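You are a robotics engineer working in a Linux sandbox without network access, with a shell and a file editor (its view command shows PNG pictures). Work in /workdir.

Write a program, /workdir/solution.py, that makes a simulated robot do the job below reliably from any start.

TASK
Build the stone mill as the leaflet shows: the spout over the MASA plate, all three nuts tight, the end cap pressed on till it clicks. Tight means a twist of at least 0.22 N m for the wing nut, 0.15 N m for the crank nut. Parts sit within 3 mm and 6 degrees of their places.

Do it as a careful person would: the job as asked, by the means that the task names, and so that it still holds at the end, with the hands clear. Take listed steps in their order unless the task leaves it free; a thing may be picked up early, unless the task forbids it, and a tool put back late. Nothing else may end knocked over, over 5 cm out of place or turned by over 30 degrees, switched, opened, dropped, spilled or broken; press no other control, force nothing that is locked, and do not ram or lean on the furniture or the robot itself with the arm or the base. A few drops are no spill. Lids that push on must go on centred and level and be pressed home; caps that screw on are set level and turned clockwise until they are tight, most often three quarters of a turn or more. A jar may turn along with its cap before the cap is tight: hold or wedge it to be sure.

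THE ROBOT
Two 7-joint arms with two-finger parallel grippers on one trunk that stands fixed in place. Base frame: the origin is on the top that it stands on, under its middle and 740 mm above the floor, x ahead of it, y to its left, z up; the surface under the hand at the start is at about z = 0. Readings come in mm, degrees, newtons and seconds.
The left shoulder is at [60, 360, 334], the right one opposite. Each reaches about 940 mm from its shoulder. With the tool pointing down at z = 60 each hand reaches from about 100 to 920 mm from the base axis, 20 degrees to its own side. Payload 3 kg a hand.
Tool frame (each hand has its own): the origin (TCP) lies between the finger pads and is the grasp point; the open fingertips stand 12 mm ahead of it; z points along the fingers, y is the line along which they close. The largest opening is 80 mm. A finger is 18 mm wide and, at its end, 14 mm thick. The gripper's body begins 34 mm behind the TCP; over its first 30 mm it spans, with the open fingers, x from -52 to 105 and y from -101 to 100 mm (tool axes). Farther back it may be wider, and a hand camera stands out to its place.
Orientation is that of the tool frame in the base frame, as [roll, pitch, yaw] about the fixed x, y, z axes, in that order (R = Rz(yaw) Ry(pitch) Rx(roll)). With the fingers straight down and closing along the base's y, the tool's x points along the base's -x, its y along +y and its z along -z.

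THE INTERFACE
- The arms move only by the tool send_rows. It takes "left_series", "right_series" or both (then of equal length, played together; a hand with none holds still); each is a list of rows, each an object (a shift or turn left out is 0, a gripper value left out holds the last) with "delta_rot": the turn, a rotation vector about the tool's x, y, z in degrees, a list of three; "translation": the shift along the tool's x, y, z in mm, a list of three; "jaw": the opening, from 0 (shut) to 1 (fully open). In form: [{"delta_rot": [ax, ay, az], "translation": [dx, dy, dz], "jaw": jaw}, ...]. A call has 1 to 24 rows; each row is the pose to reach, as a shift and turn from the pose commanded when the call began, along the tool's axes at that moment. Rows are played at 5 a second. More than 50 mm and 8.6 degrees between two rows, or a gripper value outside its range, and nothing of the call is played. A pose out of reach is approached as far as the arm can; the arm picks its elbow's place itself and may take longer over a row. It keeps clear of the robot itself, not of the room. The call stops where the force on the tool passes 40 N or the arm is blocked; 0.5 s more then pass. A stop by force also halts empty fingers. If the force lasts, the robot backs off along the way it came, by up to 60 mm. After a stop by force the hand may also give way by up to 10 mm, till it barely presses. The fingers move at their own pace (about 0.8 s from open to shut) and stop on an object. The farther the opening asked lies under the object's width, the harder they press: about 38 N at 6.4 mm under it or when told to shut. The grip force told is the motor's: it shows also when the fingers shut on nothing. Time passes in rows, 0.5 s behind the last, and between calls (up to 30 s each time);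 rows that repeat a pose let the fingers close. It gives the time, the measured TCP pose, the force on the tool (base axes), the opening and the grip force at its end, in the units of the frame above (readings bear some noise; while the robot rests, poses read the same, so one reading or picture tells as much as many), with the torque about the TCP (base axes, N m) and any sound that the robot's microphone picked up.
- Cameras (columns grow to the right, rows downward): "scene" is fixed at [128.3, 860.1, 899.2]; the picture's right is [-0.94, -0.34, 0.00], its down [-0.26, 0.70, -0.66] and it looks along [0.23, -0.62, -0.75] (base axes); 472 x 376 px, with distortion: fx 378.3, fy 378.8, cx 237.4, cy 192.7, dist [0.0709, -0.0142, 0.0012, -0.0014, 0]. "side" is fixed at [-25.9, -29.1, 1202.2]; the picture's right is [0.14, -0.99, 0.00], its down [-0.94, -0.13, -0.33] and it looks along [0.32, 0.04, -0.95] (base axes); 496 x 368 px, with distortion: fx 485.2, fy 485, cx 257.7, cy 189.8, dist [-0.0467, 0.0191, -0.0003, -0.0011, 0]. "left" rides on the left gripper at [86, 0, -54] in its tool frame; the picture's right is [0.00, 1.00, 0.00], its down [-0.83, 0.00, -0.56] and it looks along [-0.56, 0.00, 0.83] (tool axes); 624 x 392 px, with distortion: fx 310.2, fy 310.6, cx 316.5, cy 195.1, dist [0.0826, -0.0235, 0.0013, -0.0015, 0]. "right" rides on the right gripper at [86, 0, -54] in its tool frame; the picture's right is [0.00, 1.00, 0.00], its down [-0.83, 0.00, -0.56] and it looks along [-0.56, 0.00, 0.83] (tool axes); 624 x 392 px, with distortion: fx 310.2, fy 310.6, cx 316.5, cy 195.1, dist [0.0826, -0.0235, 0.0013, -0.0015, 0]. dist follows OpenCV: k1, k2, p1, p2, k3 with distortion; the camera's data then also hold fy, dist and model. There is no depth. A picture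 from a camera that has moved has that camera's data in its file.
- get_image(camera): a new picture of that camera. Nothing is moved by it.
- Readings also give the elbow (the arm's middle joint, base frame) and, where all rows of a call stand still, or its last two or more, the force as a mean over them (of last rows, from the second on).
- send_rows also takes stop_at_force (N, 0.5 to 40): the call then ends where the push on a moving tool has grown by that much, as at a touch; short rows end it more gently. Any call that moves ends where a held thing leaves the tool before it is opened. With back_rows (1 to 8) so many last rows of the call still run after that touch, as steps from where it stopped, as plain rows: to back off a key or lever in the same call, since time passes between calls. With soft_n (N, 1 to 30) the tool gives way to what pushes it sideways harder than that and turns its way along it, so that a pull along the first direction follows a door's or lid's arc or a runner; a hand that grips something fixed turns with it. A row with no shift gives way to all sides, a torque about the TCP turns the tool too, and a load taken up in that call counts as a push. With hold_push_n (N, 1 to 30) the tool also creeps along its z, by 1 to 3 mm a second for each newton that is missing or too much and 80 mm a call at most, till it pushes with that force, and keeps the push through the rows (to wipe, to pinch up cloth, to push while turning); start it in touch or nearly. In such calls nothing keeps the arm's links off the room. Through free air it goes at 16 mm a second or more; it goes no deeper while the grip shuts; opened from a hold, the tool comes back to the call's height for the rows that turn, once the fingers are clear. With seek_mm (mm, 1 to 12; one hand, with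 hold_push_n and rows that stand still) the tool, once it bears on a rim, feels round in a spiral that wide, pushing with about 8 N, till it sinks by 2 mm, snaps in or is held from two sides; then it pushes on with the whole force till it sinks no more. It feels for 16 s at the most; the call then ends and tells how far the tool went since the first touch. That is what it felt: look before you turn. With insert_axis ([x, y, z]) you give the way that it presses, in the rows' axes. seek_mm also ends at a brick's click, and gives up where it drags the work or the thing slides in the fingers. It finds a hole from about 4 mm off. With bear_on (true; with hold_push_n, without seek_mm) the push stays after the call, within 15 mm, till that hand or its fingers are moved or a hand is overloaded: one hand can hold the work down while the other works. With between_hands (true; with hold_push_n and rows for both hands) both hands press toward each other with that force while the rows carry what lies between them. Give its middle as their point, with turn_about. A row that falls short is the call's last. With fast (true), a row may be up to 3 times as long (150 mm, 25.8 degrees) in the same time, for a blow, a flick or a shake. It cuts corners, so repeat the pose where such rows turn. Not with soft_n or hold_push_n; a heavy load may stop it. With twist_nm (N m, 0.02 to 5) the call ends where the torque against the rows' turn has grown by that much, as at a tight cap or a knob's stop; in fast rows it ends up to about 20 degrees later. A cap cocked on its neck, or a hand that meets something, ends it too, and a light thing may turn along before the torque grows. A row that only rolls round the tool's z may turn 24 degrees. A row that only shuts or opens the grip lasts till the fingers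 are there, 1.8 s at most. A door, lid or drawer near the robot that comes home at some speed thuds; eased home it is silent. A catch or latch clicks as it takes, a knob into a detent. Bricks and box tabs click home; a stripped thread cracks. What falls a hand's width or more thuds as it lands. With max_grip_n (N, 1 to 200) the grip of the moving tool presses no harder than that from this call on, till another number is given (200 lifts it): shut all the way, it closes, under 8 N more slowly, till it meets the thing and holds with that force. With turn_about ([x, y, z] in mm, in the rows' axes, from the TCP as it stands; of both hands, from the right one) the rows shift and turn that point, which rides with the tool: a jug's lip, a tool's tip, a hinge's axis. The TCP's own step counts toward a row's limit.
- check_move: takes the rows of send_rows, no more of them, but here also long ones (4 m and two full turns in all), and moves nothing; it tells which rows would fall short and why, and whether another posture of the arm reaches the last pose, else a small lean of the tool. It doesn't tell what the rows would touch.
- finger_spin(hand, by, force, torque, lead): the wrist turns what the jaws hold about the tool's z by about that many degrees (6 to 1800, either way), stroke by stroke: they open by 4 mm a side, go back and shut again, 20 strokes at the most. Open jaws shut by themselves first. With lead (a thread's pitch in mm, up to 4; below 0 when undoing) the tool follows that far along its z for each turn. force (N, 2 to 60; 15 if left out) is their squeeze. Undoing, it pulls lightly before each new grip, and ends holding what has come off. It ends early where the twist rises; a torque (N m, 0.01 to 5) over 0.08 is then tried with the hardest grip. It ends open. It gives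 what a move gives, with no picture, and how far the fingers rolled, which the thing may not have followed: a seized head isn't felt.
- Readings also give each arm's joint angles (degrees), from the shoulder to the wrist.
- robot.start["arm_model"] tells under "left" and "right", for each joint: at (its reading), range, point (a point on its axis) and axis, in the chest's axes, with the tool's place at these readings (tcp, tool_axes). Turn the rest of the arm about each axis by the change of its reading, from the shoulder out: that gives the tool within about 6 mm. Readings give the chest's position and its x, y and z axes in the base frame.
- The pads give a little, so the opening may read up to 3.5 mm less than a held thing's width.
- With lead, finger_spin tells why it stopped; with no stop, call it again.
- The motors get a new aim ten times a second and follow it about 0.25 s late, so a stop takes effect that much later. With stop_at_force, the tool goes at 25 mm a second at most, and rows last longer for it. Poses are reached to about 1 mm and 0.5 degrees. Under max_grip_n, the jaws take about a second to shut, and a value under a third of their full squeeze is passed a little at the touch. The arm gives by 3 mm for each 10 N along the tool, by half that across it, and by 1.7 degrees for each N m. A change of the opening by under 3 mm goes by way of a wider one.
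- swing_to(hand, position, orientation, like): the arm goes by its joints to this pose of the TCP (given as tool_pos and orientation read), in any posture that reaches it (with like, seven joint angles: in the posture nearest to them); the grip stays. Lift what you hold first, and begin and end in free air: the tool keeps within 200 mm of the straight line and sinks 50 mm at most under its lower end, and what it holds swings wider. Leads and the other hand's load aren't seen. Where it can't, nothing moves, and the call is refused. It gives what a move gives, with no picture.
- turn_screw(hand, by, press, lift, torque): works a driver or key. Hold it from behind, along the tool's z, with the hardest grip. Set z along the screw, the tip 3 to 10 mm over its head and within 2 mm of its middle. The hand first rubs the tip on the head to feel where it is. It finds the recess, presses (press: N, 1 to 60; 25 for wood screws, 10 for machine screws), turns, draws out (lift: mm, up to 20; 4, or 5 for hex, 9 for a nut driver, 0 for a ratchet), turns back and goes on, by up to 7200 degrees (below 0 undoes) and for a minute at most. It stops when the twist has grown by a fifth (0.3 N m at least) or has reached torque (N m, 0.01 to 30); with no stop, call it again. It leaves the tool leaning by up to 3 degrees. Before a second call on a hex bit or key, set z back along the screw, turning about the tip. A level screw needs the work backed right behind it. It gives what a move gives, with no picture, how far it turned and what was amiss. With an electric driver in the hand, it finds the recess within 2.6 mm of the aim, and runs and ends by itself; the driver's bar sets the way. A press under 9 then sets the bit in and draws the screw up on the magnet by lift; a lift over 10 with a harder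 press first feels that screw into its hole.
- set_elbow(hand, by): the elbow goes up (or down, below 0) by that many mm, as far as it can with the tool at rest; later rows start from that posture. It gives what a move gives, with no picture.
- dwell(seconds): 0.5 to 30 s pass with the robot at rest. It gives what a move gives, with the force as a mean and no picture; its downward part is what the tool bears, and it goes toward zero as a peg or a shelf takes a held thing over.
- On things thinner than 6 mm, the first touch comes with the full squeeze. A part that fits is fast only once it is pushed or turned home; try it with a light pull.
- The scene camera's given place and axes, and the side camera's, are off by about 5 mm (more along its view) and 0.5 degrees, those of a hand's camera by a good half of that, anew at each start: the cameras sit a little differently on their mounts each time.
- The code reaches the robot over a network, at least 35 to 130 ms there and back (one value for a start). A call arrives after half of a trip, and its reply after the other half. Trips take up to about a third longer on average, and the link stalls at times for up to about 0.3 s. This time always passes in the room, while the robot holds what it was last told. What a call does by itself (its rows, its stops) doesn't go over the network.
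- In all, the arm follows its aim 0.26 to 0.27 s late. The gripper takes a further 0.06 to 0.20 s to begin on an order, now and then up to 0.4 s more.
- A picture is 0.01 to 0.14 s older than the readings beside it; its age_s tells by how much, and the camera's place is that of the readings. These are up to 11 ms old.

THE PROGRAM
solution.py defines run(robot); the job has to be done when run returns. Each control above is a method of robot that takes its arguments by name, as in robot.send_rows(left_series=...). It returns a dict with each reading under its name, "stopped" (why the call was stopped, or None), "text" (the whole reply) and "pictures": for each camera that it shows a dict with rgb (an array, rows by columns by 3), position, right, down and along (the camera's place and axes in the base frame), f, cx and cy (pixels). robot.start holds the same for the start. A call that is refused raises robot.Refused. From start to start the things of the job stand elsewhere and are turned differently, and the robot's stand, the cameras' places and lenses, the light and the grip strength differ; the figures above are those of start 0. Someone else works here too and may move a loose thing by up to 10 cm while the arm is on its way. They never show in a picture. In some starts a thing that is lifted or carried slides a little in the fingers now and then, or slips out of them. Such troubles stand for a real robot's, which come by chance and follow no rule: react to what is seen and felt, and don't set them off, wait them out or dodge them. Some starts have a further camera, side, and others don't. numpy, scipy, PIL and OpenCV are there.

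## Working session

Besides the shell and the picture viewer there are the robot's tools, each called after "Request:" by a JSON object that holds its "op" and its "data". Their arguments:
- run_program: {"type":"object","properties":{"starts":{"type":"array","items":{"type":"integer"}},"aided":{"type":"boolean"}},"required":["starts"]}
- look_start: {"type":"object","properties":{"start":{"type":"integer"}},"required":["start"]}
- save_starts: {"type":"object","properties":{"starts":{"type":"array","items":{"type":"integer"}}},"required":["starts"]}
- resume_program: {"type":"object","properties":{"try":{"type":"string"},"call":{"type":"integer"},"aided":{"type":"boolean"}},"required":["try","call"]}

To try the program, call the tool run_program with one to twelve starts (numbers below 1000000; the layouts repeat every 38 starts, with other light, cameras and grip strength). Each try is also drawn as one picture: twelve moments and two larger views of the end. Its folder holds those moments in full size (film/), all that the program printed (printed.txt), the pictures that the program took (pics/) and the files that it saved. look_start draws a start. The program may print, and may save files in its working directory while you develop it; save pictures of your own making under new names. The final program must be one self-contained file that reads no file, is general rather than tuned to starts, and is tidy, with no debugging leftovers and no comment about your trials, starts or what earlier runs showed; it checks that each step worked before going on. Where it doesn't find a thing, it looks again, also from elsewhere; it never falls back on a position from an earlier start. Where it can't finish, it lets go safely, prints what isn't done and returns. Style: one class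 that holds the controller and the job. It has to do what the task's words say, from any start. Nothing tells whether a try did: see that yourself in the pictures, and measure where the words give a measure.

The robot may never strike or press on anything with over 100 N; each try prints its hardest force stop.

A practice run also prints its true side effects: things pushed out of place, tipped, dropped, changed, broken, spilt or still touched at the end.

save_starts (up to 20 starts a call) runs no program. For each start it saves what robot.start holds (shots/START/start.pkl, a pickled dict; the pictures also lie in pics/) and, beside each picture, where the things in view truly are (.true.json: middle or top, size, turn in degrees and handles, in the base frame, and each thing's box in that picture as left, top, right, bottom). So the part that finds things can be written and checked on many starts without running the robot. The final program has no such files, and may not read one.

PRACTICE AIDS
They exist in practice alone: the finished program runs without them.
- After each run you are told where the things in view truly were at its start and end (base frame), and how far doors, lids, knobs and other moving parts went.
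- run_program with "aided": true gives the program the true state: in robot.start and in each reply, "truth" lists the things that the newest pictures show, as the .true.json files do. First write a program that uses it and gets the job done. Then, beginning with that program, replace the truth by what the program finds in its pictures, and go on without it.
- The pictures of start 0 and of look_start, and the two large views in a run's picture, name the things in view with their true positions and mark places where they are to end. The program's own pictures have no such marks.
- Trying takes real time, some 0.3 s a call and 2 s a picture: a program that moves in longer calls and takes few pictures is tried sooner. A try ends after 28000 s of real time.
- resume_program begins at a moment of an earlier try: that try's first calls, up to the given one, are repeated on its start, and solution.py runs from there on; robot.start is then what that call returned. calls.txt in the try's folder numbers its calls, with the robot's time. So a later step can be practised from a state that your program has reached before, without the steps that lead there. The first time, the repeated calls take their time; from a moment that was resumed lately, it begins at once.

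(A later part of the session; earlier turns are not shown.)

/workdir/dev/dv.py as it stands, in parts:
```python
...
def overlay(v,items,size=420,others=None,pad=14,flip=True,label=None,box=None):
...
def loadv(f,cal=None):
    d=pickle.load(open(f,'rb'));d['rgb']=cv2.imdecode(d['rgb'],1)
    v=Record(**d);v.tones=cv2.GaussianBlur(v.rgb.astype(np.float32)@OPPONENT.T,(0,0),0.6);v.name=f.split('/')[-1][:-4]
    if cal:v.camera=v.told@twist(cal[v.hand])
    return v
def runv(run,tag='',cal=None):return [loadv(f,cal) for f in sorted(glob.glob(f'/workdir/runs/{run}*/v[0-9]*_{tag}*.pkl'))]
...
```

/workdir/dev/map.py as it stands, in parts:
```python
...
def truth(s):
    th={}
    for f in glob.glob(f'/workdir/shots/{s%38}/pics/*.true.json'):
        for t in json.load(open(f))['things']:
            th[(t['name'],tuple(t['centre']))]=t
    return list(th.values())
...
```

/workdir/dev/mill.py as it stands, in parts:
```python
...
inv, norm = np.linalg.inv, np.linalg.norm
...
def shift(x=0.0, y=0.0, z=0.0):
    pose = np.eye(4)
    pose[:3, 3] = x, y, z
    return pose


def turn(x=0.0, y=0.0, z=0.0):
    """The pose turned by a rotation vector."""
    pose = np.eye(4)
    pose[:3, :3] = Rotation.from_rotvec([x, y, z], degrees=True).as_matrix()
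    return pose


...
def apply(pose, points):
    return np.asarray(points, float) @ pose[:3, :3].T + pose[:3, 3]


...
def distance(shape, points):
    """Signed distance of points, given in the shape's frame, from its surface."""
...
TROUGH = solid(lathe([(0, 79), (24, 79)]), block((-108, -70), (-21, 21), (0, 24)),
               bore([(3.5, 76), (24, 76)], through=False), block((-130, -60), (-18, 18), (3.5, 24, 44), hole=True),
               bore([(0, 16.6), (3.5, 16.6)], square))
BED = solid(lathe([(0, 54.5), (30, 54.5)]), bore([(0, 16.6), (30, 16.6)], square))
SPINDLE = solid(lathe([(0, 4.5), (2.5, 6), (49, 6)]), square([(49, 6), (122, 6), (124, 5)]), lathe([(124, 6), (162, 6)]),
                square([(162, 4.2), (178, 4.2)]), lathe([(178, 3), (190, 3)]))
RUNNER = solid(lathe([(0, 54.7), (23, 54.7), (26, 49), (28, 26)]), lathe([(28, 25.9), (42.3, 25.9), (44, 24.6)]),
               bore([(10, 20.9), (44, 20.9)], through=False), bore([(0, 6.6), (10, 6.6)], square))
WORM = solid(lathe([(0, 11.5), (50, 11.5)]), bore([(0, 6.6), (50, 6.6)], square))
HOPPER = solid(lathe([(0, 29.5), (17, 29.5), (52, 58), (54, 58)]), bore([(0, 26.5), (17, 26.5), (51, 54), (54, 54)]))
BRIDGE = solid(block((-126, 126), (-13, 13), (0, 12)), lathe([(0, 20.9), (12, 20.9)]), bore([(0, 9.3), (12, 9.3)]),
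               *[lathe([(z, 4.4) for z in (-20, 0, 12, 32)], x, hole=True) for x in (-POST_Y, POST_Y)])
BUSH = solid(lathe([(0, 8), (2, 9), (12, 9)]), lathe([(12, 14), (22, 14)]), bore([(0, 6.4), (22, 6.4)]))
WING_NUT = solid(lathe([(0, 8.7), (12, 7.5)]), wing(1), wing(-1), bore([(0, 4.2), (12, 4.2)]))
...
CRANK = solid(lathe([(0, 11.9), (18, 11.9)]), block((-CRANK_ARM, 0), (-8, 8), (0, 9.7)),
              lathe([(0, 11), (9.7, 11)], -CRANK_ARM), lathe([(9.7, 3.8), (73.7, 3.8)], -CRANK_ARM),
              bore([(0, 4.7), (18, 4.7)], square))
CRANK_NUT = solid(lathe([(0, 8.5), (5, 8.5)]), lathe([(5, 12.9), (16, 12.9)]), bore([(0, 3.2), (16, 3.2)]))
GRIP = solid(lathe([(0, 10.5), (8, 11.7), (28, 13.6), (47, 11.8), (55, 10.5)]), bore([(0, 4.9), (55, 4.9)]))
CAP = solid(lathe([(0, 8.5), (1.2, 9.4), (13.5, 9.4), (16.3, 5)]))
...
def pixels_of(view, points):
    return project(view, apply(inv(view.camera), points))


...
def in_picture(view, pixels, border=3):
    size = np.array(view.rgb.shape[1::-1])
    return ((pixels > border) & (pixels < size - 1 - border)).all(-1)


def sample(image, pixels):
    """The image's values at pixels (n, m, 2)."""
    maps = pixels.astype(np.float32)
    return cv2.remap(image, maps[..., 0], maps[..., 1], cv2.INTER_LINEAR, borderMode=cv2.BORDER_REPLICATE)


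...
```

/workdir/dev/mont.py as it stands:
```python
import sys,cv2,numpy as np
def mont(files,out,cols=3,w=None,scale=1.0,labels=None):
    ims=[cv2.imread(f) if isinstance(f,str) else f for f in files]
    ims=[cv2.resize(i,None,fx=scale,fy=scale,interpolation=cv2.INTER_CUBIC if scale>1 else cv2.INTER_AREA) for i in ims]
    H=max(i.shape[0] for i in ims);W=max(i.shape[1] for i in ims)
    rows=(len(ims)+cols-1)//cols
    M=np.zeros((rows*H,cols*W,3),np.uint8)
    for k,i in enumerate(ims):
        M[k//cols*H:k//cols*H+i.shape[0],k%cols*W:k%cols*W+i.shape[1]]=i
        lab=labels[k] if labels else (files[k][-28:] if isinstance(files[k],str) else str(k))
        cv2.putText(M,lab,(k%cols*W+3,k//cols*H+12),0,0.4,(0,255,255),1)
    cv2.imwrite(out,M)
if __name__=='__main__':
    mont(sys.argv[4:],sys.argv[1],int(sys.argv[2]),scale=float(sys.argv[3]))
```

Request:
{"op": "run_program", "data": {"starts": [1,3,5,6,7,8,10,15,19,26,31,37]}}

```text
start 1: the program ran to its end; ended at 60 s after 36 calls; force stops 0; side effects: none; picture: runs/008_start1/film.png
truly, at the start (base frame, mm): masa trough middle [271.0, 383.0, 12.0], turned 66.0 degrees; bed stone middle [554.0, 335.0, 15.0], turned 154.0 degrees; mill spindle middle [210.0, 45.0, 6.0], turned 95.0 degrees; runner stone middle [450.0, -271.0, 22.0], turned -108.0 degrees; feed worm middle [400.0, 226.0, 25.0], turned -128.0 degrees; corn hopper middle [293.0, -200.0, 27.0], turned 174.0 degrees; mill bridge middle [568.0, -404.0, 6.0], turned 85.0 degrees; bearing bush middle [119.0, -163.0, 11.0], turned -79.0 degrees; mill crank middle [197.0, -157.0, 37.0], turned -87.0 degrees; crank grip middle [423.0, 402.0, 28.0], turned -129.0 degrees; wing nut middle [137.0, 46.0, 11.0],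 turned 134.0 degrees; wing nut middle [279.0, 220.0, 11.0], turned -118.0 degrees; crank nut middle [123.0, -8.0, 8.0], turned -14.0 degrees; end cap middle [189.0, 197.0, 8.0], turned -177.0 degrees; stone mill leaflet middle [589.0, 26.0, 133.0], turned -90.0 degrees
truly, at the end (base frame, mm): masa trough middle [271.0, 383.0, 12.0], turned 66.0 degrees; bed stone middle [554.0, 335.0, 15.0], turned 154.0 degrees; mill spindle middle [210.0, 45.0, 6.0], turned 95.0 degrees; runner stone middle [450.0, -271.0, 22.0], turned -108.0 degrees; feed worm middle [400.0, 226.0, 25.0], turned -128.0 degrees; corn hopper middle [293.0, -200.0, 27.0], turned 174.0 degrees; mill bridge middle [568.0, -404.0, 6.0], turned 85.0 degrees; bearing bush middle [119.0, -163.0, 11.0], turned -79.0 degrees; mill crank middle [197.0, -157.0, 37.0], turned -87.0 degrees; crank grip middle [423.0, 402.0, 28.0], turned -129.0 degrees; wing nut middle [137.0, 46.0, 11.0], turned 134.0 degrees; wing nut middle [279.0, 220.0, 11.0], turned -118.0 degrees; crank nut middle [123.0, -8.0, 8.0], turned -14.0 degrees; end cap middle [189.0, 197.0, 8.0], turned -177.0 degrees; stone mill leaflet middle [589.0, 26.0, 133.0], turned -90.0 degrees
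first left (350, 300, 0) (90, 0) 2.2
survey left (474.0, 486.0, 0) (90, 60) 1.8
survey left (174.0, 486.0, 0) (90, 60) 1.9
survey left (174.0, 256.0, 0) (90, 330) 2.7
survey left (474.0, 256.0, 0) (90, 300) 1.7
first right (350, -50, 0) (90, 0) 4.0
survey right (474.0, 26.0, 0) (90, 60) 1.7
survey right (174.0, 26.0, 0) (90, 90) 2.3
survey right (174.0, -204.0, 0) (90, 60) 2.3
survey right (474.0, -204.0, 0) (90, 60) 1.9
survey right (474.0, -434.0, 0) (90, 60) 1.6
survey right (174.0, -434.0, 0) (90, 330) 2.0
masa right (314.0, 26.0, 30) (55, -15) 2.9
masa left (314.0, 26.0, 30) (55, 30) 9.7

start 3: the program ran to its end; ended at 57 s after 35 calls; force stops 0; side effects: none; picture: runs/008_start3/film.png
truly, at the start (base frame, mm): masa trough middle [187.0, 648.0, 12.0], turned -32.0 degrees; bed stone middle [516.0, 682.0, 15.0], turned 118.0 degrees; mill spindle middle [264.0, 374.0, 6.0], turned 89.0 degrees; runner stone middle [504.0, 96.0, 22.0], turned -81.0 degrees; feed worm middle [209.0, 289.0, 25.0], turned 152.0 degrees; corn hopper middle [152.0, -16.0, 27.0], turned 144.0 degrees; mill bridge middle [505.0, -48.0, 6.0], turned 174.0 degrees; bearing bush middle [350.0, 95.0, 11.0], turned 111.0 degrees; mill crank middle [241.0, 204.0, 37.0], turned 90.0 degrees; crank grip middle [510.0, 841.0, 28.0], turned -151.0 degrees; wing nut middle [415.0, 842.0, 11.0], turned -63.0 degrees; wing nut middle [505.0, 394.0, 11.0], turned -121.0 degrees; crank nut middle [171.0, 215.0, 8.0], turned 69.0 degrees; end cap middle [632.0, 661.0, 8.0], turned -40.0 degrees; stone mill leaflet middle [639.0, 380.0, 133.0], turned -90.0 degrees; narrow divider middle [415.0, -126.0, 48.0], turned 0.0 degrees
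truly, at the end (base frame, mm): masa trough middle [187.0, 648.0, 12.0], turned -32.0 degrees; bed stone middle [516.0, 682.0, 15.0], turned 118.0 degrees; mill spindle middle [264.0, 374.0, 6.0], turned 89.0 degrees; runner stone middle [504.0, 96.0, 22.0], turned -81.0 degrees; feed worm middle [209.0, 289.0, 25.0], turned 152.0 degrees; corn hopper middle [152.0, -16.0, 27.0], turned 144.0 degrees; mill bridge middle [505.0, -48.0, 6.0], turned 174.0 degrees; bearing bush middle [350.0, 95.0, 11.0], turned 111.0 degrees; mill crank middle [241.0, 204.0, 37.0], turned 90.0 degrees; crank grip middle [510.0, 841.0, 28.0], turned -151.0 degrees; wing nut middle [415.0, 842.0, 11.0], turned -63.0 degrees; wing nut middle [505.0, 394.0, 11.0], turned -121.0 degrees; crank nut middle [171.0, 215.0, 8.0], turned 69.0 degrees; end cap middle [632.0, 661.0, 8.0], turned -40.0 degrees; stone mill leaflet middle [639.0, 380.0, 133.0], turned -90.0 degrees
first left (350, 300, 0) (90, 0) 1.8
survey left (524.0, 840.0, 0) (90, 120) 5.7
survey left (224.0, 840.0, 0) (90, 120) 1.6
survey left (224.0, 610.0, 0) (90, 60) 2.1
survey left (524.0, 610.0, 0) (90, 90) 1.7
survey left (524.0, 380.0, 0) (90, 90) 1.6
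survey left (224.0, 380.0, 0) (90, 30) 2.1
survey left (224.0, 150.0, 0) (90, 330) 2.2
survey left (524.0, 150.0, 0) (90, 270) 1.7
first right (350, -50, 0) (90, 0) 6.6
survey right (524.0, -80.0, 0) (90, 270) 1.8
survey right (224.0, -80.0, 0) (90, 0) 1.8
masa right (364.0, 380.0, 30) (55, 45) 2.0
masa left (364.0, 380.0, 30) None 0.1

start 5: the program ran to its end; ended at 61 s after 36 calls; force stops 0; side effects: none; picture: runs/008_start5/film.png
truly, at the start (base frame, mm): masa trough middle [281.0, 409.0, 12.0], turned -19.0 degrees; bed stone middle [581.0, 394.0, 15.0], turned -41.0 degrees; mill spindle middle [205.0, 51.0, 6.0], turned 85.0 degrees; runner stone middle [469.0, -248.0, 22.0], turned -92.0 degrees; feed worm middle [316.0, -373.0, 25.0], turned 20.0 degrees; corn hopper middle [237.0, -237.0, 27.0], turned -177.0 degrees; mill bridge middle [515.0, -345.0, 6.0], turned 0.0 degrees; bearing bush middle [10.0, -136.0, 11.0], turned -114.0 degrees; mill crank middle [104.0, -73.0, 37.0], turned -93.0 degrees; crank grip middle [463.0, 384.0, 28.0], turned 66.0 degrees; wing nut middle [119.0, 101.0, 11.0], turned -170.0 degrees; wing nut middle [434.0, 333.0, 11.0], turned -180.0 degrees; crank nut middle [460.0, -93.0, 8.0], turned -93.0 degrees; end cap middle [284.0, -143.0, 8.0], turned 155.0 degrees; stone mill leaflet middle [589.0, 30.0, 133.0], turned -90.0 degrees
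truly, at the end (base frame, mm): masa trough middle [281.0, 409.0, 12.0], turned -19.0 degrees; bed stone middle [581.0, 394.0, 15.0], turned -41.0 degrees; mill spindle middle [205.0, 51.0, 6.0], turned 85.0 degrees; runner stone middle [469.0, -248.0, 22.0], turned -92.0 degrees; feed worm middle [316.0, -373.0, 25.0], turned 20.0 degrees; corn hopper middle [237.0, -237.0, 27.0], turned -177.0 degrees; mill bridge middle [515.0, -345.0, 6.0], turned 0.0 degrees; bearing bush middle [10.0, -136.0, 11.0], turned -114.0 degrees; mill crank middle [104.0, -73.0, 37.0], turned -93.0 degrees; crank grip middle [463.0, 384.0, 28.0], turned 66.0 degrees; wing nut middle [119.0, 101.0, 11.0], turned -170.0 degrees; wing nut middle [434.0, 333.0, 11.0], turned -180.0 degrees; crank nut middle [460.0, -93.0, 8.0], turned -93.0 degrees; end cap middle [284.0, -143.0, 8.0], turned 155.0 degrees; stone mill leaflet middle [589.0, 30.0, 133.0], turned -90.0 degrees
first left (350, 300, 0) (90, 0) 1.9
survey left (474.0, 490.0, 0) (90, 60) 1.7
survey left (174.0, 490.0, 0) (90, 60) 2.2
survey left (174.0, 260.0, 0) (90, 330) 2.7
survey left (474.0, 260.0, 0) (90, 300) 2.1
first right (350, -50, 0) (90, 0) 4.5
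survey right (474.0, 30.0, 0) (90, 60) 2.0
survey right (174.0, 30.0, 0) (90, 90) 2.1
survey right (174.0, -200.0, 0) (90, 60) 1.8
survey right (474.0, -200.0, 0) (90, 60) 2.1
survey right (474.0, -430.0, 0) (90, 60) 2.2
survey right (174.0, -430.0, 0) (90, 330) 2.2
masa right (314.0, 30.0, 30) (55, -15) 3.5
masa left (314.0, 30.0, 30) (55, 30) 11.5

start 6: the program ran to its end; ended at 61 s after 37 calls; force stops 0; side effects: none; picture: runs/008_start6/film.png
truly, at the start (base frame, mm): masa trough middle [302.0, 272.0, 12.0], turned 162.0 degrees; bed stone middle [491.0, 386.0, 15.0], turned -87.0 degrees; mill spindle middle [189.0, 46.0, 6.0], turned 92.0 degrees; runner stone middle [435.0, -247.0, 22.0], turned -90.0 degrees; feed worm middle [634.0, -176.0, 25.0], turned -170.0 degrees; corn hopper middle [250.0, -209.0, 27.0], turned -95.0 degrees; mill bridge middle [524.0, -356.0, 6.0], turned 0.0 degrees; bearing bush middle [363.0, -406.0, 11.0], turned -145.0 degrees; mill crank middle [100.0, -101.0, 37.0], turned -83.0 degrees; crank grip middle [538.0, 493.0, 28.0], turned -51.0 degrees; wing nut middle [108.0, 154.0, 11.0], turned 97.0 degrees; wing nut middle [261.0, 493.0, 11.0], turned 159.0 degrees; crank nut middle [554.0, -435.0, 8.0], turned -136.0 degrees; end cap middle [231.0, 131.0, 8.0], turned -79.0 degrees; stone mill leaflet middle [550.0, 79.0, 133.0], turned -95.0 degrees; narrow divider middle [365.0, -476.0, 48.0], turned 0.0 degrees
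truly, at the end (base frame, mm): masa trough middle [302.0, 272.0, 12.0], turned 162.0 degrees; bed stone middle [491.0, 386.0, 15.0], turned -87.0 degrees; mill spindle middle [189.0, 46.0, 6.0], turned 92.0 degrees; runner stone middle [435.0, -247.0, 22.0], turned -90.0 degrees; feed worm middle [634.0, -176.0, 25.0], turned -170.0 degrees; corn hopper middle [250.0, -209.0, 27.0], turned -95.0 degrees; mill bridge middle [524.0, -356.0, 6.0], turned 0.0 degrees; bearing bush middle [363.0, -406.0, 11.0], turned -145.0 degrees; mill crank middle [100.0, -101.0, 37.0], turned -83.0 degrees; crank grip middle [538.0, 493.0, 28.0], turned -51.0 degrees; wing nut middle [108.0, 154.0, 11.0], turned 97.0 degrees; wing nut middle [261.0, 493.0, 11.0], turned 159.0 degrees; crank nut middle [554.0, -435.0, 8.0], turned -136.0 degrees; end cap middle [231.0, 131.0, 8.0], turned -79.0 degrees; stone mill leaflet middle [550.0, 79.0, 133.0], turned -95.0 degrees
truly, parts that move: pink mailer right inner wall turns from 90 (shut) to 0 (open) degrees: -0 at the start, -0 to -0 on the way, -0 at the end
first left (350, 300, 0) (90, 0) 1.6
survey left (435.0, 539.0, 0) (90, 30) 3.6
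survey left (135.0, 539.0, 0) (90, 60) 2.1
survey left (135.0, 309.0, 0) (90, 330) 2.8
survey left (435.0, 309.0, 0) (90, 330) 2.3
survey left (435.0, 79.0, 0) (90, 330) 5.7
survey left (135.0, 79.0, 0) (90, 300) 1.8
first right (350, -50, 0) (90, 0) 4.8
survey right (135.0, -151.0, 0) (90, 60) 1.7
survey right (435.0, -151.0, 0) (90, 60) 1.8
survey right (435.0, -381.0, 0) (90, 30) 1.5
survey right (135.0, -381.0, 0) (90, 0) 2.1
masa right (275.0, 79.0, 30) (55, 15) 2.3
masa left (275.0, 79.0, 30) (55, 45) 8.3

start 7: the program ran to its end; ended at 64 s after 38 calls; force stops 0; side effects: none; picture: runs/008_start7/film.png
truly, at the start (base frame, mm): masa trough middle [289.0, 448.0, 12.0], turned 90.0 degrees; bed stone middle [576.0, 430.0, 15.0], turned 67.0 degrees; mill spindle middle [246.0, 142.0, 6.0], turned 101.0 degrees; runner stone middle [495.0, -200.0, 22.0], turned -91.0 degrees; feed worm middle [492.0, -107.0, 25.0], turned -154.0 degrees; corn hopper middle [334.0, -232.0, 27.0], turned -79.0 degrees; mill bridge middle [317.0, -343.0, 6.0], turned 3.0 degrees; bearing bush middle [58.0, -179.0, 11.0], turned -73.0 degrees; mill crank middle [218.0, -40.0, 37.0], turned 124.0 degrees; crank grip middle [476.0, 264.0, 28.0], turned 159.0 degrees; wing nut middle [109.0, 17.0, 11.0], turned -96.0 degrees; wing nut middle [188.0, 181.0, 11.0], turned -7.0 degrees; crank nut middle [261.0, -124.0, 8.0], turned -126.0 degrees; end cap middle [412.0, 293.0, 8.0], turned -72.0 degrees; stone mill leaflet middle [644.0, 118.0, 133.0], turned -88.0 degrees; narrow divider middle [415.0, -426.0, 48.0], turned 0.0 degrees
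truly, at the end (base frame, mm): masa trough middle [289.0, 448.0, 12.0], turned 90.0 degrees; bed stone middle [576.0, 430.0, 15.0], turned 67.0 degrees; mill spindle middle [246.0, 142.0, 6.0], turned 101.0 degrees; runner stone middle [495.0, -200.0, 22.0], turned -91.0 degrees; feed worm middle [492.0, -107.0, 25.0], turned -154.0 degrees; corn hopper middle [334.0, -232.0, 27.0], turned -79.0 degrees; mill bridge middle [317.0, -343.0, 6.0], turned 3.0 degrees; bearing bush middle [58.0, -179.0, 11.0], turned -73.0 degrees; mill crank middle [218.0, -40.0, 37.0], turned 124.0 degrees; crank grip middle [476.0, 264.0, 28.0], turned 159.0 degrees; wing nut middle [109.0, 17.0, 11.0], turned -96.0 degrees; wing nut middle [188.0, 181.0, 11.0], turned -7.0 degrees; crank nut middle [261.0, -124.0, 8.0], turned -126.0 degrees; end cap middle [412.0, 293.0, 8.0], turned -72.0 degrees; stone mill leaflet middle [644.0, 118.0, 133.0], turned -88.0 degrees
truly, parts that move: pink mailer right inner wall turns from 90 (shut) to 0 (open) degrees: -0 at the start, -0 to -0 on the way, -0 at the end
first left (350, 300, 0) (90, 0) 2.2
survey left (529.0, 578.0, 0) (90, 90) 1.9
survey left (229.0, 578.0, 0) (90, 60) 1.8
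survey left (229.0, 348.0, 0) (90, 0) 2.5
survey left (529.0, 348.0, 0) (90, 90) 2.3
survey left (529.0, 118.0, 0) (90, 90) 4.7
survey left (229.0, 118.0, 0) (90, 0) 1.9
first right (350, -50, 0) (90, 0) 4.5
survey right (229.0, -112.0, 0) (90, 30) 1.5
survey right (529.0, -112.0, 0) (90, 90) 1.8
survey right (529.0, -342.0, 0) (90, 90) 5.8
survey right (229.0, -342.0, 0) (90, 30) 1.9
masa right (369.0, 118.0, 30) (55, 45) 1.7
masa left (369.0, 118.0, 30) (55, 45) 7.4

start 8: the program ran to its end; ended at 52 s after 33 calls; force stops 0; side effects: none; picture: runs/008_start8/film.png
truly, at the start (base frame, mm): masa trough middle [238.0, 754.0, 12.0], turned -172.0 degrees; bed stone middle [618.0, 679.0, 15.0], turned -3.0 degrees; mill spindle middle [261.0, 366.0, 6.0], turned 83.0 degrees; runner stone middle [431.0, 170.0, 22.0], turned -80.0 degrees; feed worm middle [201.0, 265.0, 25.0], turned 6.0 degrees; corn hopper middle [264.0, 96.0, 27.0], turned -84.0 degrees; mill bridge middle [629.0, -38.0, 6.0], turned -110.0 degrees; bearing bush middle [487.0, 335.0, 11.0], turned -107.0 degrees; mill crank middle [100.0, 509.0, 37.0], turned 143.0 degrees; crank grip middle [429.0, 750.0, 28.0], turned -12.0 degrees; wing nut middle [440.0, 547.0, 11.0], turned -168.0 degrees; wing nut middle [476.0, 660.0, 11.0], turned -86.0 degrees; crank nut middle [96.0, 159.0, 8.0], turned 142.0 degrees; end cap middle [513.0, 289.0, 8.0], turned -17.0 degrees; narrow divider middle [415.0, -126.0, 48.0], turned 0.0 degrees; wide divider middle [415.0, -174.0, 48.0], turned 0.0 degrees
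truly, at the end (base frame, mm): masa trough middle [238.0, 754.0, 12.0], turned -172.0 degrees; bed stone middle [618.0, 679.0, 15.0], turned -3.0 degrees; mill spindle middle [261.0, 366.0, 6.0], turned 83.0 degrees; runner stone middle [431.0, 170.0, 22.0], turned -80.0 degrees; feed worm middle [201.0, 265.0, 25.0], turned 6.0 degrees; corn hopper middle [264.0, 96.0, 27.0], turned -84.0 degrees; mill bridge middle [629.0, -38.0, 6.0], turned -110.0 degrees; bearing bush middle [487.0, 335.0, 11.0], turned -107.0 degrees; mill crank middle [100.0, 509.0, 37.0], turned 143.0 degrees; crank grip middle [429.0, 750.0, 28.0], turned -12.0 degrees; wing nut middle [440.0, 547.0, 11.0], turned -168.0 degrees; wing nut middle [476.0, 660.0, 11.0], turned -86.0 degrees; crank nut middle [96.0, 159.0, 8.0], turned 142.0 degrees; end cap middle [513.0, 289.0, 8.0], turned -17.0 degrees; stone mill leaflet middle [639.0, 380.0, 133.0], turned -90.0 degrees
first left (350, 300, 0) (90, 0) 2.2
survey left (520, 826.0, 0) (90, 120) 5.5
survey left (220, 826.0, 0) (90, 120) 1.7
survey left (220, 596.0, 0) (90, 60) 2.2
survey left (520, 596.0, 0) (90, 90) 1.7
survey left (520, 366.0, 0) (90, 90) 1.6
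survey left (220, 366.0, 0) (90, 30) 2.0
survey left (220, 136.0, 0) (90, 330) 2.2
survey left (520, 136.0, 0) (90, 270) 2.0
first right (350, -50, 0) (90, 0) 5.3
survey right (520, -94.0, 0) (90, 270) 1.8
survey right (220, -94.0, 0) (90, 0) 2.6
masa right (360, 366.0, 30) (55, 45) 1.9
masa left (360, 366.0, 30) None 0.1

start 10: the program ran to its end; ended at 57 s after 37 calls; force stops 0; side effects: none; picture: runs/008_start10/film.png
truly, at the start (base frame, mm): masa trough middle [328.0, 176.0, 12.0], turned -68.0 degrees; bed stone middle [621.0, 220.0, 15.0], turned 88.0 degrees; mill spindle middle [262.0, -119.0, 6.0], turned 89.0 degrees; runner stone middle [421.0, -334.0, 22.0], turned -66.0 degrees; feed worm middle [509.0, -63.0, 25.0], turned 145.0 degrees; corn hopper middle [390.0, -500.0, 27.0], turned -154.0 degrees; mill bridge middle [649.0, -576.0, 6.0], turned 108.0 degrees; bearing bush middle [82.0, -121.0, 11.0], turned -75.0 degrees; mill crank middle [158.0, -491.0, 37.0], turned 162.0 degrees; crank grip middle [384.0, 32.0, 28.0], turned -64.0 degrees; wing nut middle [221.0, -222.0, 11.0], turned 82.0 degrees; wing nut middle [141.0, -82.0, 11.0], turned 98.0 degrees; crank nut middle [545.0, -497.0, 8.0], turned 4.0 degrees; end cap middle [86.0, 71.0, 8.0], turned -8.0 degrees; stone mill leaflet middle [643.0, -158.0, 133.0], turned -90.0 degrees; narrow divider middle [415.0, -626.0, 48.0], turned 0.0 degrees
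truly, at the end (base frame, mm): masa trough middle [328.0, 176.0, 12.0], turned -68.0 degrees; bed stone middle [621.0, 220.0, 15.0], turned 88.0 degrees; mill spindle middle [262.0, -119.0, 6.0], turned 89.0 degrees; runner stone middle [421.0, -334.0, 22.0], turned -66.0 degrees; feed worm middle [509.0, -63.0, 25.0], turned 145.0 degrees; corn hopper middle [390.0, -500.0, 27.0], turned -154.0 degrees; mill bridge middle [649.0, -576.0, 6.0], turned 108.0 degrees; bearing bush middle [82.0, -121.0, 11.0], turned -75.0 degrees; mill crank middle [158.0, -491.0, 37.0], turned 162.0 degrees; crank grip middle [384.0, 32.0, 28.0], turned -64.0 degrees; wing nut middle [221.0, -222.0, 11.0], turned 82.0 degrees; wing nut middle [141.0, -82.0, 11.0], turned 98.0 degrees; crank nut middle [545.0, -497.0, 8.0], turned 4.0 degrees; end cap middle [86.0, 71.0, 8.0], turned -8.0 degrees; stone mill leaflet middle [643.0, -158.0, 133.0], turned -90.0 degrees; steaming rack middle [355.0, -805.0, 29.0], turned -90.0 degrees
first left (350, 300, 0) (90, 0) 2.2
survey left (528.0, 302.0, 0) (90, 270) 2.0
survey left (228.0, 302.0, 0) (90, 330) 2.0
survey left (228.0, 72.0, 0) (90, 330) 1.6
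survey left (528.0, 72.0, 0) (90, 270) 2.1
first right (350, -50, 0) (90, 0) 4.4
survey right (528.0, -158.0, 0) (90, 270) 1.8
survey right (228.0, -158.0, 0) (90, 30) 2.1
survey right (228.0, -388.0, 0) (90, 0) 1.9
survey right (528.0, -388.0, 0) (90, 90) 1.9
survey right (528.0, -618.0, 0) (90, 90) 3.4
survey right (228.0, -618.0, 0) (90, 0) 1.4
masa right (368.0, -158.0, 30) (55, -45) 2.9
masa left (368.0, -158.0, 30) (55, -45) 7.4

start 15: the program ran to its end; ended at 54 s after 34 calls; force stops 0; side effects: none; picture: runs/008_start15/film.png
truly, at the start (base frame, mm): masa trough middle [310.0, 334.0, 12.0], turned -100.0 degrees; bed stone middle [544.0, 440.0, 15.0], turned -30.0 degrees; mill spindle middle [250.0, 43.0, 6.0], turned 84.0 degrees; runner stone middle [525.0, -207.0, 22.0], turned -84.0 degrees; feed worm middle [171.0, 94.0, 25.0], turned -169.0 degrees; corn hopper middle [274.0, -232.0, 27.0], turned 105.0 degrees; mill bridge middle [666.0, -339.0, 6.0], turned 104.0 degrees; bearing bush middle [451.0, -368.0, 11.0], turned 112.0 degrees; mill crank middle [147.0, -50.0, 37.0], turned 173.0 degrees; crank grip middle [498.0, 308.0, 28.0], turned 147.0 degrees; wing nut middle [178.0, 146.0, 11.0], turned -141.0 degrees; wing nut middle [498.0, 195.0, 11.0], turned -1.0 degrees; crank nut middle [177.0, 24.0, 8.0], turned -148.0 degrees; end cap middle [428.0, -98.0, 8.0], turned 101.0 degrees; stone mill leaflet middle [630.0, 100.0, 133.0], turned -90.0 degrees; narrow divider middle [415.0, -426.0, 48.0], turned 0.0 degrees
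truly, at the end (base frame, mm): masa trough middle [310.0, 334.0, 12.0], turned -100.0 degrees; bed stone middle [544.0, 440.0, 15.0], turned -30.0 degrees; mill spindle middle [250.0, 43.0, 6.0], turned 84.0 degrees; runner stone middle [525.0, -207.0, 22.0], turned -84.0 degrees; feed worm middle [171.0, 94.0, 25.0], turned -169.0 degrees; corn hopper middle [274.0, -232.0, 27.0], turned 105.0 degrees; mill bridge middle [666.0, -339.0, 6.0], turned 104.0 degrees; bearing bush middle [451.0, -368.0, 11.0], turned 112.0 degrees; mill crank middle [147.0, -50.0, 37.0], turned 173.0 degrees; crank grip middle [498.0, 308.0, 28.0], turned 147.0 degrees; wing nut middle [178.0, 146.0, 11.0], turned -141.0 degrees; wing nut middle [498.0, 195.0, 11.0], turned -1.0 degrees; crank nut middle [177.0, 24.0, 8.0], turned -148.0 degrees; end cap middle [428.0, -98.0, 8.0], turned 101.0 degrees; stone mill leaflet middle [630.0, 100.0, 133.0], turned -90.0 degrees
first left (350, 300, 0) (90, 0) 1.7
survey left (515.0, 560.0, 0) (90, 90) 2.1
survey left (215.0, 560.0, 0) (90, 60) 2.1
survey left (215.0, 330.0, 0) (90, 0) 2.1
survey left (515.0, 330.0, 0) (90, 270) 2.0
survey left (515.0, 100.0, 0) (90, 240) 1.5
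survey left (215.0, 100.0, 0) (90, 270) 1.7
first right (350, -50, 0) (90, 0) 4.5
survey right (215.0, -130.0, 0) (90, 30) 1.6
survey right (515.0, -130.0, 0) (90, 90) 1.9
survey right (515.0, -360.0, 0) (90, 90) 2.0
survey right (215.0, -360.0, 0) (90, 0) 2.0
masa right (355.0, 100.0, 30) (55, 45) 2.7
masa left (355.0, 100.0, 30) (55, 45) 8.8

start 19: the program ran to its end; ended at 51 s after 31 calls; force stops 0; side effects: none; picture: runs/008_start19/film.png
truly, at the start (base frame, mm): masa trough middle [205.0, 780.0, 12.0], turned -131.0 degrees; bed stone middle [594.0, 787.0, 15.0], turned 64.0 degrees; mill spindle middle [257.0, 452.0, 6.0], turned 93.0 degrees; runner stone middle [505.0, 110.0, 22.0], turned -90.0 degrees; feed worm middle [425.0, -85.0, 25.0], turned -178.0 degrees; corn hopper middle [332.0, 48.0, 27.0], turned -78.0 degrees; mill bridge middle [569.0, -3.0, 6.0], turned -2.0 degrees; bearing bush middle [106.0, 149.0, 11.0], turned 59.0 degrees; mill crank middle [193.0, 211.0, 37.0], turned 125.0 degrees; crank grip middle [156.0, 527.0, 28.0], turned 169.0 degrees; wing nut middle [187.0, 485.0, 11.0], turned -11.0 degrees; wing nut middle [391.0, 705.0, 11.0], turned 90.0 degrees; crank nut middle [229.0, -47.0, 8.0], turned 47.0 degrees; end cap middle [432.0, 673.0, 8.0], turned -148.0 degrees; narrow divider middle [415.0, -126.0, 48.0], turned 0.0 degrees; stone mill leaflet middle [593.0, 413.0, 133.0], turned -87.0 degrees
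truly, at the end (base frame, mm): masa trough middle [205.0, 780.0, 12.0], turned -131.0 degrees; bed stone middle [594.0, 787.0, 15.0], turned 64.0 degrees; mill spindle middle [257.0, 452.0, 6.0], turned 93.0 degrees; runner stone middle [505.0, 110.0, 22.0], turned -90.0 degrees; feed worm middle [425.0, -85.0, 25.0], turned -178.0 degrees; corn hopper middle [332.0, 48.0, 27.0], turned -78.0 degrees; mill bridge middle [569.0, -3.0, 6.0], turned -2.0 degrees; bearing bush middle [106.0, 149.0, 11.0], turned 59.0 degrees; mill crank middle [193.0, 211.0, 37.0], turned 125.0 degrees; crank grip middle [156.0, 527.0, 28.0], turned 169.0 degrees; wing nut middle [187.0, 485.0, 11.0], turned -11.0 degrees; wing nut middle [391.0, 705.0, 11.0], turned 90.0 degrees; crank nut middle [229.0, -47.0, 8.0], turned 47.0 degrees; end cap middle [432.0, 673.0, 8.0], turned -148.0 degrees; narrow divider middle [415.0, -126.0, 48.0], turned 0.0 degrees; wide divider middle [415.0, -174.0, 48.0], turned 0.0 degrees
truly, parts that move: pink mailer right inner wall turns from 90 (shut) to 0 (open) degrees: -0 at the start, -0 to -0 on the way, -0 at the end
first left (350, 300, 0) (90, 0) 2.1
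survey left (478.0, 873.0, 0) (90, 120) 5.0
survey left (178.0, 873.0, 0) (90, 120) 1.8
survey left (178.0, 643.0, 0) (90, 60) 2.3
survey left (478.0, 643.0, 0) (90, 60) 2.1
survey left (478.0, 413.0, 0) (90, 60) 1.5
survey left (178.0, 413.0, 0) (90, 30) 2.2
survey left (178.0, 183.0, 0) (90, 330) 2.4
survey left (478.0, 183.0, 0) (90, 300) 2.0
first right (350, -50, 0) (90, 0) 4.4
survey right (478.0, -47.0, 0) (90, 300) 1.4
survey right (178.0, -47.0, 0) (90, 30) 1.8
masa right (318.0, 413.0, 30) None 0.1
masa left (318.0, 413.0, 30) None 0.1

start 26: the program ran to its end; ended at 56 s after 36 calls; force stops 0; side effects: none; picture: runs/008_start26/film.png
truly, at the start (base frame, mm): masa trough middle [138.0, 654.0, 12.0], turned -66.0 degrees; bed stone middle [517.0, 694.0, 15.0], turned -63.0 degrees; mill spindle middle [257.0, 397.0, 6.0], turned 87.0 degrees; runner stone middle [509.0, 105.0, 22.0], turned -88.0 degrees; feed worm middle [679.0, 126.0, 25.0], turned 120.0 degrees; corn hopper middle [216.0, 123.0, 27.0], turned -44.0 degrees; mill bridge middle [532.0, -63.0, 6.0], turned 0.0 degrees; bearing bush middle [638.0, 72.0, 11.0], turned -158.0 degrees; mill crank middle [282.0, -51.0, 37.0], turned 153.0 degrees; crank grip middle [574.0, 855.0, 28.0], turned 25.0 degrees; wing nut middle [175.0, 480.0, 11.0], turned -61.0 degrees; wing nut middle [485.0, 866.0, 11.0], turned -163.0 degrees; crank nut middle [175.0, 270.0, 8.0], turned -173.0 degrees; end cap middle [413.0, 598.0, 8.0], turned -20.0 degrees; narrow divider middle [415.0, -126.0, 48.0], turned 0.0 degrees; stone mill leaflet middle [639.0, 380.0, 133.0], turned -90.0 degrees
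truly, at the end (base frame, mm): masa trough middle [138.0, 654.0, 12.0], turned -66.0 degrees; bed stone middle [517.0, 694.0, 15.0], turned -63.0 degrees; mill spindle middle [257.0, 397.0, 6.0], turned 87.0 degrees; runner stone middle [509.0, 105.0, 22.0], turned -88.0 degrees; feed worm middle [679.0, 126.0, 25.0], turned 120.0 degrees; corn hopper middle [216.0, 123.0, 27.0], turned -44.0 degrees; mill bridge middle [532.0, -63.0, 6.0], turned 0.0 degrees; bearing bush middle [638.0, 72.0, 11.0], turned -158.0 degrees; mill crank middle [282.0, -51.0, 37.0], turned 153.0 degrees; crank grip middle [574.0, 855.0, 28.0], turned 25.0 degrees; wing nut middle [175.0, 480.0, 11.0], turned -61.0 degrees; wing nut middle [485.0, 866.0, 11.0], turned -163.0 degrees; crank nut middle [175.0, 270.0, 8.0], turned -173.0 degrees; end cap middle [413.0, 598.0, 8.0], turned -20.0 degrees; stone mill leaflet middle [639.0, 380.0, 133.0], turned -90.0 degrees
first left (350, 300, 0) (90, 0) 2.0
survey left (524.0, 840.0, 0) (90, 120) 5.1
survey left (224.0, 840.0, 0) (90, 120) 1.4
survey left (224.0, 610.0, 0) (90, 60) 1.6
survey left (524.0, 610.0, 0) (90, 90) 1.6
survey left (524.0, 380.0, 0) (90, 90) 1.8
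survey left (224.0, 380.0, 0) (90, 30) 1.7
survey left (224.0, 150.0, 0) (90, 330) 2.4
survey left (524.0, 150.0, 0) (90, 270) 2.2
first right (350, -50, 0) (90, 0) 6.5
survey right (524.0, -80.0, 0) (90, 270) 2.1
survey right (224.0, -80.0, 0) (90, 0) 1.9
masa right (364.0, 380.0, 30) (55, 45) 2.1
masa left (364.0, 380.0, 30) None 0.1

start 31: the program ran to its end; ended at 74 s after 41 calls; force stops 0; side effects: none; picture: runs/008_start31/film.png
truly, at the start (base frame, mm): masa trough middle [330.0, 623.0, 12.0], turned -64.0 degrees; bed stone middle [445.0, 827.0, 15.0], turned 141.0 degrees; mill spindle middle [258.0, 363.0, 6.0], turned 92.0 degrees; runner stone middle [498.0, 107.0, 22.0], turned -90.0 degrees; feed worm middle [170.0, 325.0, 25.0], turned -99.0 degrees; corn hopper middle [250.0, 156.0, 27.0], turned -138.0 degrees; mill bridge middle [565.0, 5.0, 6.0], turned 0.0 degrees; bearing bush middle [435.0, 199.0, 11.0], turned -110.0 degrees; mill crank middle [90.0, 81.0, 37.0], turned 141.0 degrees; crank grip middle [577.0, 796.0, 28.0], turned 154.0 degrees; wing nut middle [89.0, 601.0, 11.0], turned 89.0 degrees; wing nut middle [503.0, 240.0, 11.0], turned -25.0 degrees; crank nut middle [543.0, -56.0, 8.0], turned -141.0 degrees; end cap middle [691.0, 640.0, 8.0], turned -162.0 degrees; steamer lid middle [575.0, -320.0, 26.0], turned -90.0 degrees; stone mill leaflet middle [641.0, 396.0, 133.0], turned -90.0 degrees
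truly, at the end (base frame, mm): masa trough middle [330.0, 623.0, 12.0], turned -64.0 degrees; bed stone middle [445.0, 827.0, 15.0], turned 141.0 degrees; mill spindle middle [258.0, 363.0, 6.0], turned 92.0 degrees; runner stone middle [498.0, 107.0, 22.0], turned -90.0 degrees; feed worm middle [170.0, 325.0, 25.0], turned -99.0 degrees; corn hopper middle [250.0, 156.0, 27.0], turned -138.0 degrees; mill bridge middle [565.0, 5.0, 6.0], turned 0.0 degrees; bearing bush middle [435.0, 199.0, 11.0], turned -110.0 degrees; mill crank middle [90.0, 81.0, 37.0], turned 141.0 degrees; crank grip middle [577.0, 796.0, 28.0], turned 154.0 degrees; wing nut middle [89.0, 601.0, 11.0], turned 89.0 degrees; wing nut middle [503.0, 240.0, 11.0], turned -25.0 degrees; crank nut middle [543.0, -56.0, 8.0], turned -141.0 degrees; end cap middle [691.0, 640.0, 8.0], turned -162.0 degrees; stone mill leaflet middle [641.0, 396.0, 133.0], turned -90.0 degrees
truly, parts that move: pink mailer right inner wall turns from 90 (shut) to 0 (open) degrees: -0 at the start, -0 to -0 on the way, -0 at the end
first left (350, 300, 0) (90, 0) 1.8
survey left (526.0, 856.0, 0) (90, 120) 4.5
survey left (226.0, 856.0, 0) (90, 120) 1.8
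survey left (226.0, 626.0, 0) (90, 60) 2.1
survey left (526.0, 626.0, 0) (90, 90) 2.0
survey left (526.0, 396.0, 0) (90, 90) 3.6
survey left (226.0, 396.0, 0) (90, 30) 1.9
survey left (226.0, 166.0, 0) (90, 330) 2.2
survey left (526.0, 166.0, 0) (90, 270) 2.5
first right (350, -50, 0) (90, 0) 5.1
survey right (526.0, -64.0, 0) (90, 270) 2.4
survey right (226.0, -64.0, 0) (90, 0) 2.0
masa right (366.0, 396.0, 30) (55, 45) 2.5
  REFUSED swing_to it found no way there; nothing moved
masa left (366.0, 396.0, 30) (55, -45) 16.0

start 37: the program ran to its end; ended at 58 s after 36 calls; force stops 0; side effects: none; picture: runs/008_start37/film.png
truly, at the start (base frame, mm): masa trough middle [166.0, 156.0, 12.0], turned -63.0 degrees; bed stone middle [555.0, 177.0, 15.0], turned -61.0 degrees; mill spindle middle [268.0, -107.0, 6.0], turned 92.0 degrees; runner stone middle [492.0, -399.0, 22.0], turned -92.0 degrees; feed worm middle [217.0, -262.0, 25.0], turned -164.0 degrees; corn hopper middle [314.0, -360.0, 27.0], turned -177.0 degrees; mill bridge middle [633.0, -554.0, 6.0], turned -72.0 degrees; bearing bush middle [190.0, -349.0, 11.0], turned 142.0 degrees; mill crank middle [506.0, -167.0, 37.0], turned -84.0 degrees; crank grip middle [390.0, 347.0, 28.0], turned 15.0 degrees; wing nut middle [128.0, -60.0, 11.0], turned 104.0 degrees; wing nut middle [177.0, -78.0, 11.0], turned 24.0 degrees; crank nut middle [158.0, -138.0, 8.0], turned -139.0 degrees; end cap middle [325.0, 320.0, 8.0], turned -42.0 degrees; stone mill leaflet middle [639.0, -120.0, 133.0], turned -90.0 degrees; narrow divider middle [415.0, -626.0, 48.0], turned 0.0 degrees
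truly, at the end (base frame, mm): masa trough middle [166.0, 156.0, 12.0], turned -63.0 degrees; bed stone middle [555.0, 177.0, 15.0], turned -61.0 degrees; mill spindle middle [268.0, -107.0, 6.0], turned 92.0 degrees; runner stone middle [492.0, -399.0, 22.0], turned -92.0 degrees; feed worm middle [217.0, -262.0, 25.0], turned -164.0 degrees; corn hopper middle [314.0, -360.0, 27.0], turned -177.0 degrees; mill bridge middle [633.0, -554.0, 6.0], turned -72.0 degrees; bearing bush middle [190.0, -349.0, 11.0], turned 142.0 degrees; mill crank middle [506.0, -167.0, 37.0], turned -84.0 degrees; crank grip middle [390.0, 347.0, 28.0], turned 15.0 degrees; wing nut middle [128.0, -60.0, 11.0], turned 104.0 degrees; wing nut middle [177.0, -78.0, 11.0], turned 24.0 degrees; crank nut middle [158.0, -138.0, 8.0], turned -139.0 degrees; end cap middle [325.0, 320.0, 8.0], turned -42.0 degrees; stone mill leaflet middle [639.0, -120.0, 133.0], turned -90.0 degrees; steaming rack middle [355.0, -805.0, 29.0], turned -90.0 degrees
first left (350, 300, 0) (90, 0) 1.9
survey left (524.0, 340.0, 0) (90, 90) 2.1
survey left (224.0, 340.0, 0) (90, 0) 2.0
survey left (224.0, 110.0, 0) (90, 330) 2.1
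survey left (524.0, 110.0, 0) (90, 270) 2.0
first right (350, -50, 0) (90, 0) 4.3
survey right (524.0, -120.0, 0) (90, 270) 2.1
survey right (224.0, -120.0, 0) (90, 30) 2.2
survey right (224.0, -350.0, 0) (90, 30) 1.8
survey right (524.0, -350.0, 0) (90, 90) 1.9
survey right (524.0, -580.0, 0) (90, 90) 1.6
survey right (224.0, -580.0, 0) (90, 330) 2.1
masa right (364.0, -120.0, 30) (55, -45) 3.2
masa left (364.0, -120.0, 30) (55, -45) 10.1
```

```bash
cd /workdir; ls -la --time-style=full-iso runs/008*/v000* | awk '{print $7,$9}'; grep -c None runs/008*/printed.txt
```

```text
23:38:22.375181989 runs/008_start1/v000_first.pkl
23:38:40.507982203 runs/008_start10/v000_first.pkl
23:38:20.453297230 runs/008_start15/v000_first.pkl
23:38:42.380667667 runs/008_start19/v000_first.pkl
23:38:22.150809572 runs/008_start26/v000_first.pkl
23:38:47.035982140 runs/008_start3/v000_first.pkl
23:38:03.250342595 runs/008_start31/v000_first.pkl
23:38:01.345275920 runs/008_start37/v000_first.pkl
23:38:00.057461668 runs/008_start5/v000_first.pkl
23:38:21.690558697 runs/008_start6/v000_first.pkl
23:38:43.304778670 runs/008_start7/v000_first.pkl
23:38:03.149601446 runs/008_start8/v000_first.pkl
runs/008_start1/printed.txt:0
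runs/008_start10/printed.txt:0
runs/008_start15/printed.txt:0
runs/008_start19/printed.txt:2
runs/008_start26/printed.txt:1
runs/008_start3/printed.txt:1
runs/008_start31/printed.txt:0
runs/008_start37/printed.txt:0
runs/008_start5/printed.txt:0
runs/008_start6/printed.txt:0
runs/008_start7/printed.txt:0
runs/008_start8/printed.txt:1
```

```bash
cd /workdir; cat >> dev/dv.py <<'E'
from map import truth
TSH={'masa trough':(TROUGH,turn(z=90)@shift(14.5,0,-12)),'bed stone':(BED,shift(z=-15)),'runner stone':(RUNNER,shift(z=-22)),'feed worm':(WORM,shift(z=-25)),'corn hopper':(HOPPER,shift(z=-27)),'mill bridge':(BRIDGE,shift(z=-6)),'bearing bush':(BUSH,shift(z=-11)),'mill crank':(CRANK,turn(z=180)@shift(37.5,0,-37)),'crank grip':(GRIP,shift(z=-27.5)),'wing nut':(WING_NUT,shift(z=-10.5)),'crank nut':(CRANK_NUT,shift(z=-8)),'end cap':(CAP,shift(z=-8)),'mill spindle':(SPINDLE,turn(y=-90)@shift(z=-96))}
def tposes(s):return [(t['name'],TSH[t['name']][0],shift(*t['centre'])@turn(z=t['yaw'])@TSH[t['name']][1]) for t in truth(s) if t['name'] in TSH]
SURV={0:'007',13:'007',**{s:'008' for s in(1,3,5,6,7,8,10,15,19,26,31,37)}}
def surv(s,tag=''):return runv(f'{SURV[s]}_start{s}/',tag) if 0 else [loadv(f) for f in sorted(glob.glob(f'/workdir/runs/{SURV[s]}_start{s}/v[0-9]*_{tag}*.pkl'))]
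E
cat > dev/t9.py <<'E'
from dv import *
print({(t['name'],tuple(t['size'])) for s in range(38) for t in truth(s) if t['name'] not in TSH})
rng=np.random.default_rng(0)
acc={}
for s in SURV:
    for v in surv(s,'survey'):
        L=np.log(cv2.GaussianBlur(v.rgb.astype(np.float32),(0,0),.7)+4)
        f=np.dstack([L[...,0]-L[...,1],L[...,2]-L[...,1],L[...,1]])
        m=(f[...,1]<-.3)&(f[...,0]>.1)&(f[...,0]<.45)
        w=np.median(f[m],0);acc.setdefault('woodabs',[]).append(w[None]);acc.setdefault('wood',[]).append(f[m][::300]-w)
        for n,sh,P in tposes(s):
            p=rng.uniform(sh.low,sh.high,(1500,3));p=apply(P,p[distance(sh,p)<-1.5*(sh not in(TROUGH,HOPPER))][:40])
            px=pixels_of(v,p);ok=in_picture(v,px)&(px[:,1]<270)&(apply(inv(v.camera),p)[:,2]>50)
            if ok.any():acc.setdefault(n,[]).append(sample(f,px[ok][None])[0]-w)
        if s==0:
            p=np.c_[rng.uniform(310,460,40),rng.uniform(0,160,40),np.full(40,18)];px=pixels_of(v,p);ok=in_picture(v,px)&(px[:,1]<270)
            if ok.any():acc.setdefault('base',[]).append(sample(f,px[ok][None])[0]-w)
for n,a in acc.items():
    a=np.vstack(a);print(f'{n:14s}',*np.percentile(a,(3,20,50,80,97),axis=0).T)
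ims=[]
for v in runv('008_start26','masa',None)[:1]+surv(26,'survey')[6:8]:ims.append(overlay(v,[(sh,P) for n,sh,P in tposes(26)],620,box=[[0,0],[623,391]]))
mont(ims,'/workdir/v/a.png',3)
E
sed -i 's/sh not in(TROUGH,HOPPER)/(sh is not TROUGH and sh is not HOPPER)/' dev/t9.py; python3 dev/t9.py
```

```text
{('stone mill leaflet', (420.0, 193.0, 265.0)), ('narrow divider', (185.0, 2.0, 80.0)), ('steamer lid', (205.0, 205.0, 52.0)), ('wide divider', (192.0, 2.0, 80.0))}
woodabs        [0.21 0.24 0.27 0.3  0.32] [-0.54 -0.47 -0.45 -0.4  -0.37] [4.71 4.87 5.03 5.12 5.22]
wood           [-0.03 -0.01 -0.    0.01  0.11] [-0.06 -0.02  0.    0.03  0.13] [-0.64 -0.15 -0.    0.09  0.18]
masa trough    [-0.29 -0.24 -0.21 -0.18  0.02] [0.01 0.34 0.38 0.41 0.46] [-0.65 -0.28  0.12  0.42  0.65]
bed stone      [-0.28 -0.26 -0.25 -0.24 -0.17] [0.27 0.36 0.37 0.38 0.39] [-1.08 -0.55 -0.41 -0.28  0.15]
end cap        [-0.22 -0.2  -0.16 -0.05  0.05] [-0.01  0.16  0.35  0.39  0.41] [-1.41 -0.99 -0.79 -0.58 -0.17]
mill spindle   [-0.3  -0.24 -0.2  -0.12 -0.  ] [0.04 0.29 0.38 0.42 0.46] [-0.51 -0.15  0.2   0.42  0.63]
bearing bush   [-0.27  0.    0.05  0.11  0.28] [-1.46 -0.67 -0.59 -0.44  0.28] [-1.05 -0.47 -0.22  0.05  0.35]
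mill crank     [0.03 0.44 0.64 0.81 1.01] [-0.06  0.11  0.26  0.31  0.35] [-1.65 -1.05 -0.81 -0.56 -0.24]
crank grip     [0.01 0.06 0.14 0.18 0.25] [-0.44 -0.21 -0.16 -0.05  0.01] [-1.23 -0.67 -0.44 -0.14  0.1 ]
wing nut       [-0.27 -0.2  -0.14 -0.02  0.04] [-0.03  0.1   0.31  0.38  0.43] [-0.91 -0.57 -0.22  0.11  0.4 ]
base           [0.01 0.06 0.11 0.13 0.45] [0.06 0.11 0.13 0.18 0.23] [-0.9  -0.65 -0.5  -0.39 -0.31]
runner stone   [-0.27 -0.25 -0.24  0.07  0.87] [0.16 0.32 0.37 0.38 0.39] [-1.69 -0.71 -0.49 -0.34  0.04]
feed worm      [-0.25 -0.21 -0.18 -0.11 -0.03] [0.12 0.26 0.33 0.37 0.41] [-0.88 -0.41 -0.1   0.21  0.37]
corn hopper    [-0.23 -0.19 -0.16 -0.08  0.01] [0.01 0.21 0.33 0.36 0.4 ] [-0.8  -0.49 -0.33 -0.03  0.3 ]
crank nut      [-0.23  0.    0.04  0.1   0.26] [-1.31 -0.7  -0.62 -0.46  0.3 ] [-0.85 -0.41 -0.16  0.06  0.49]
mill bridge    [0.27 0.54 0.65 0.76 0.88] [-0.06  0.24  0.3   0.33  0.34] [-1.42 -0.8  -0.68 -0.57 -0.43]
```

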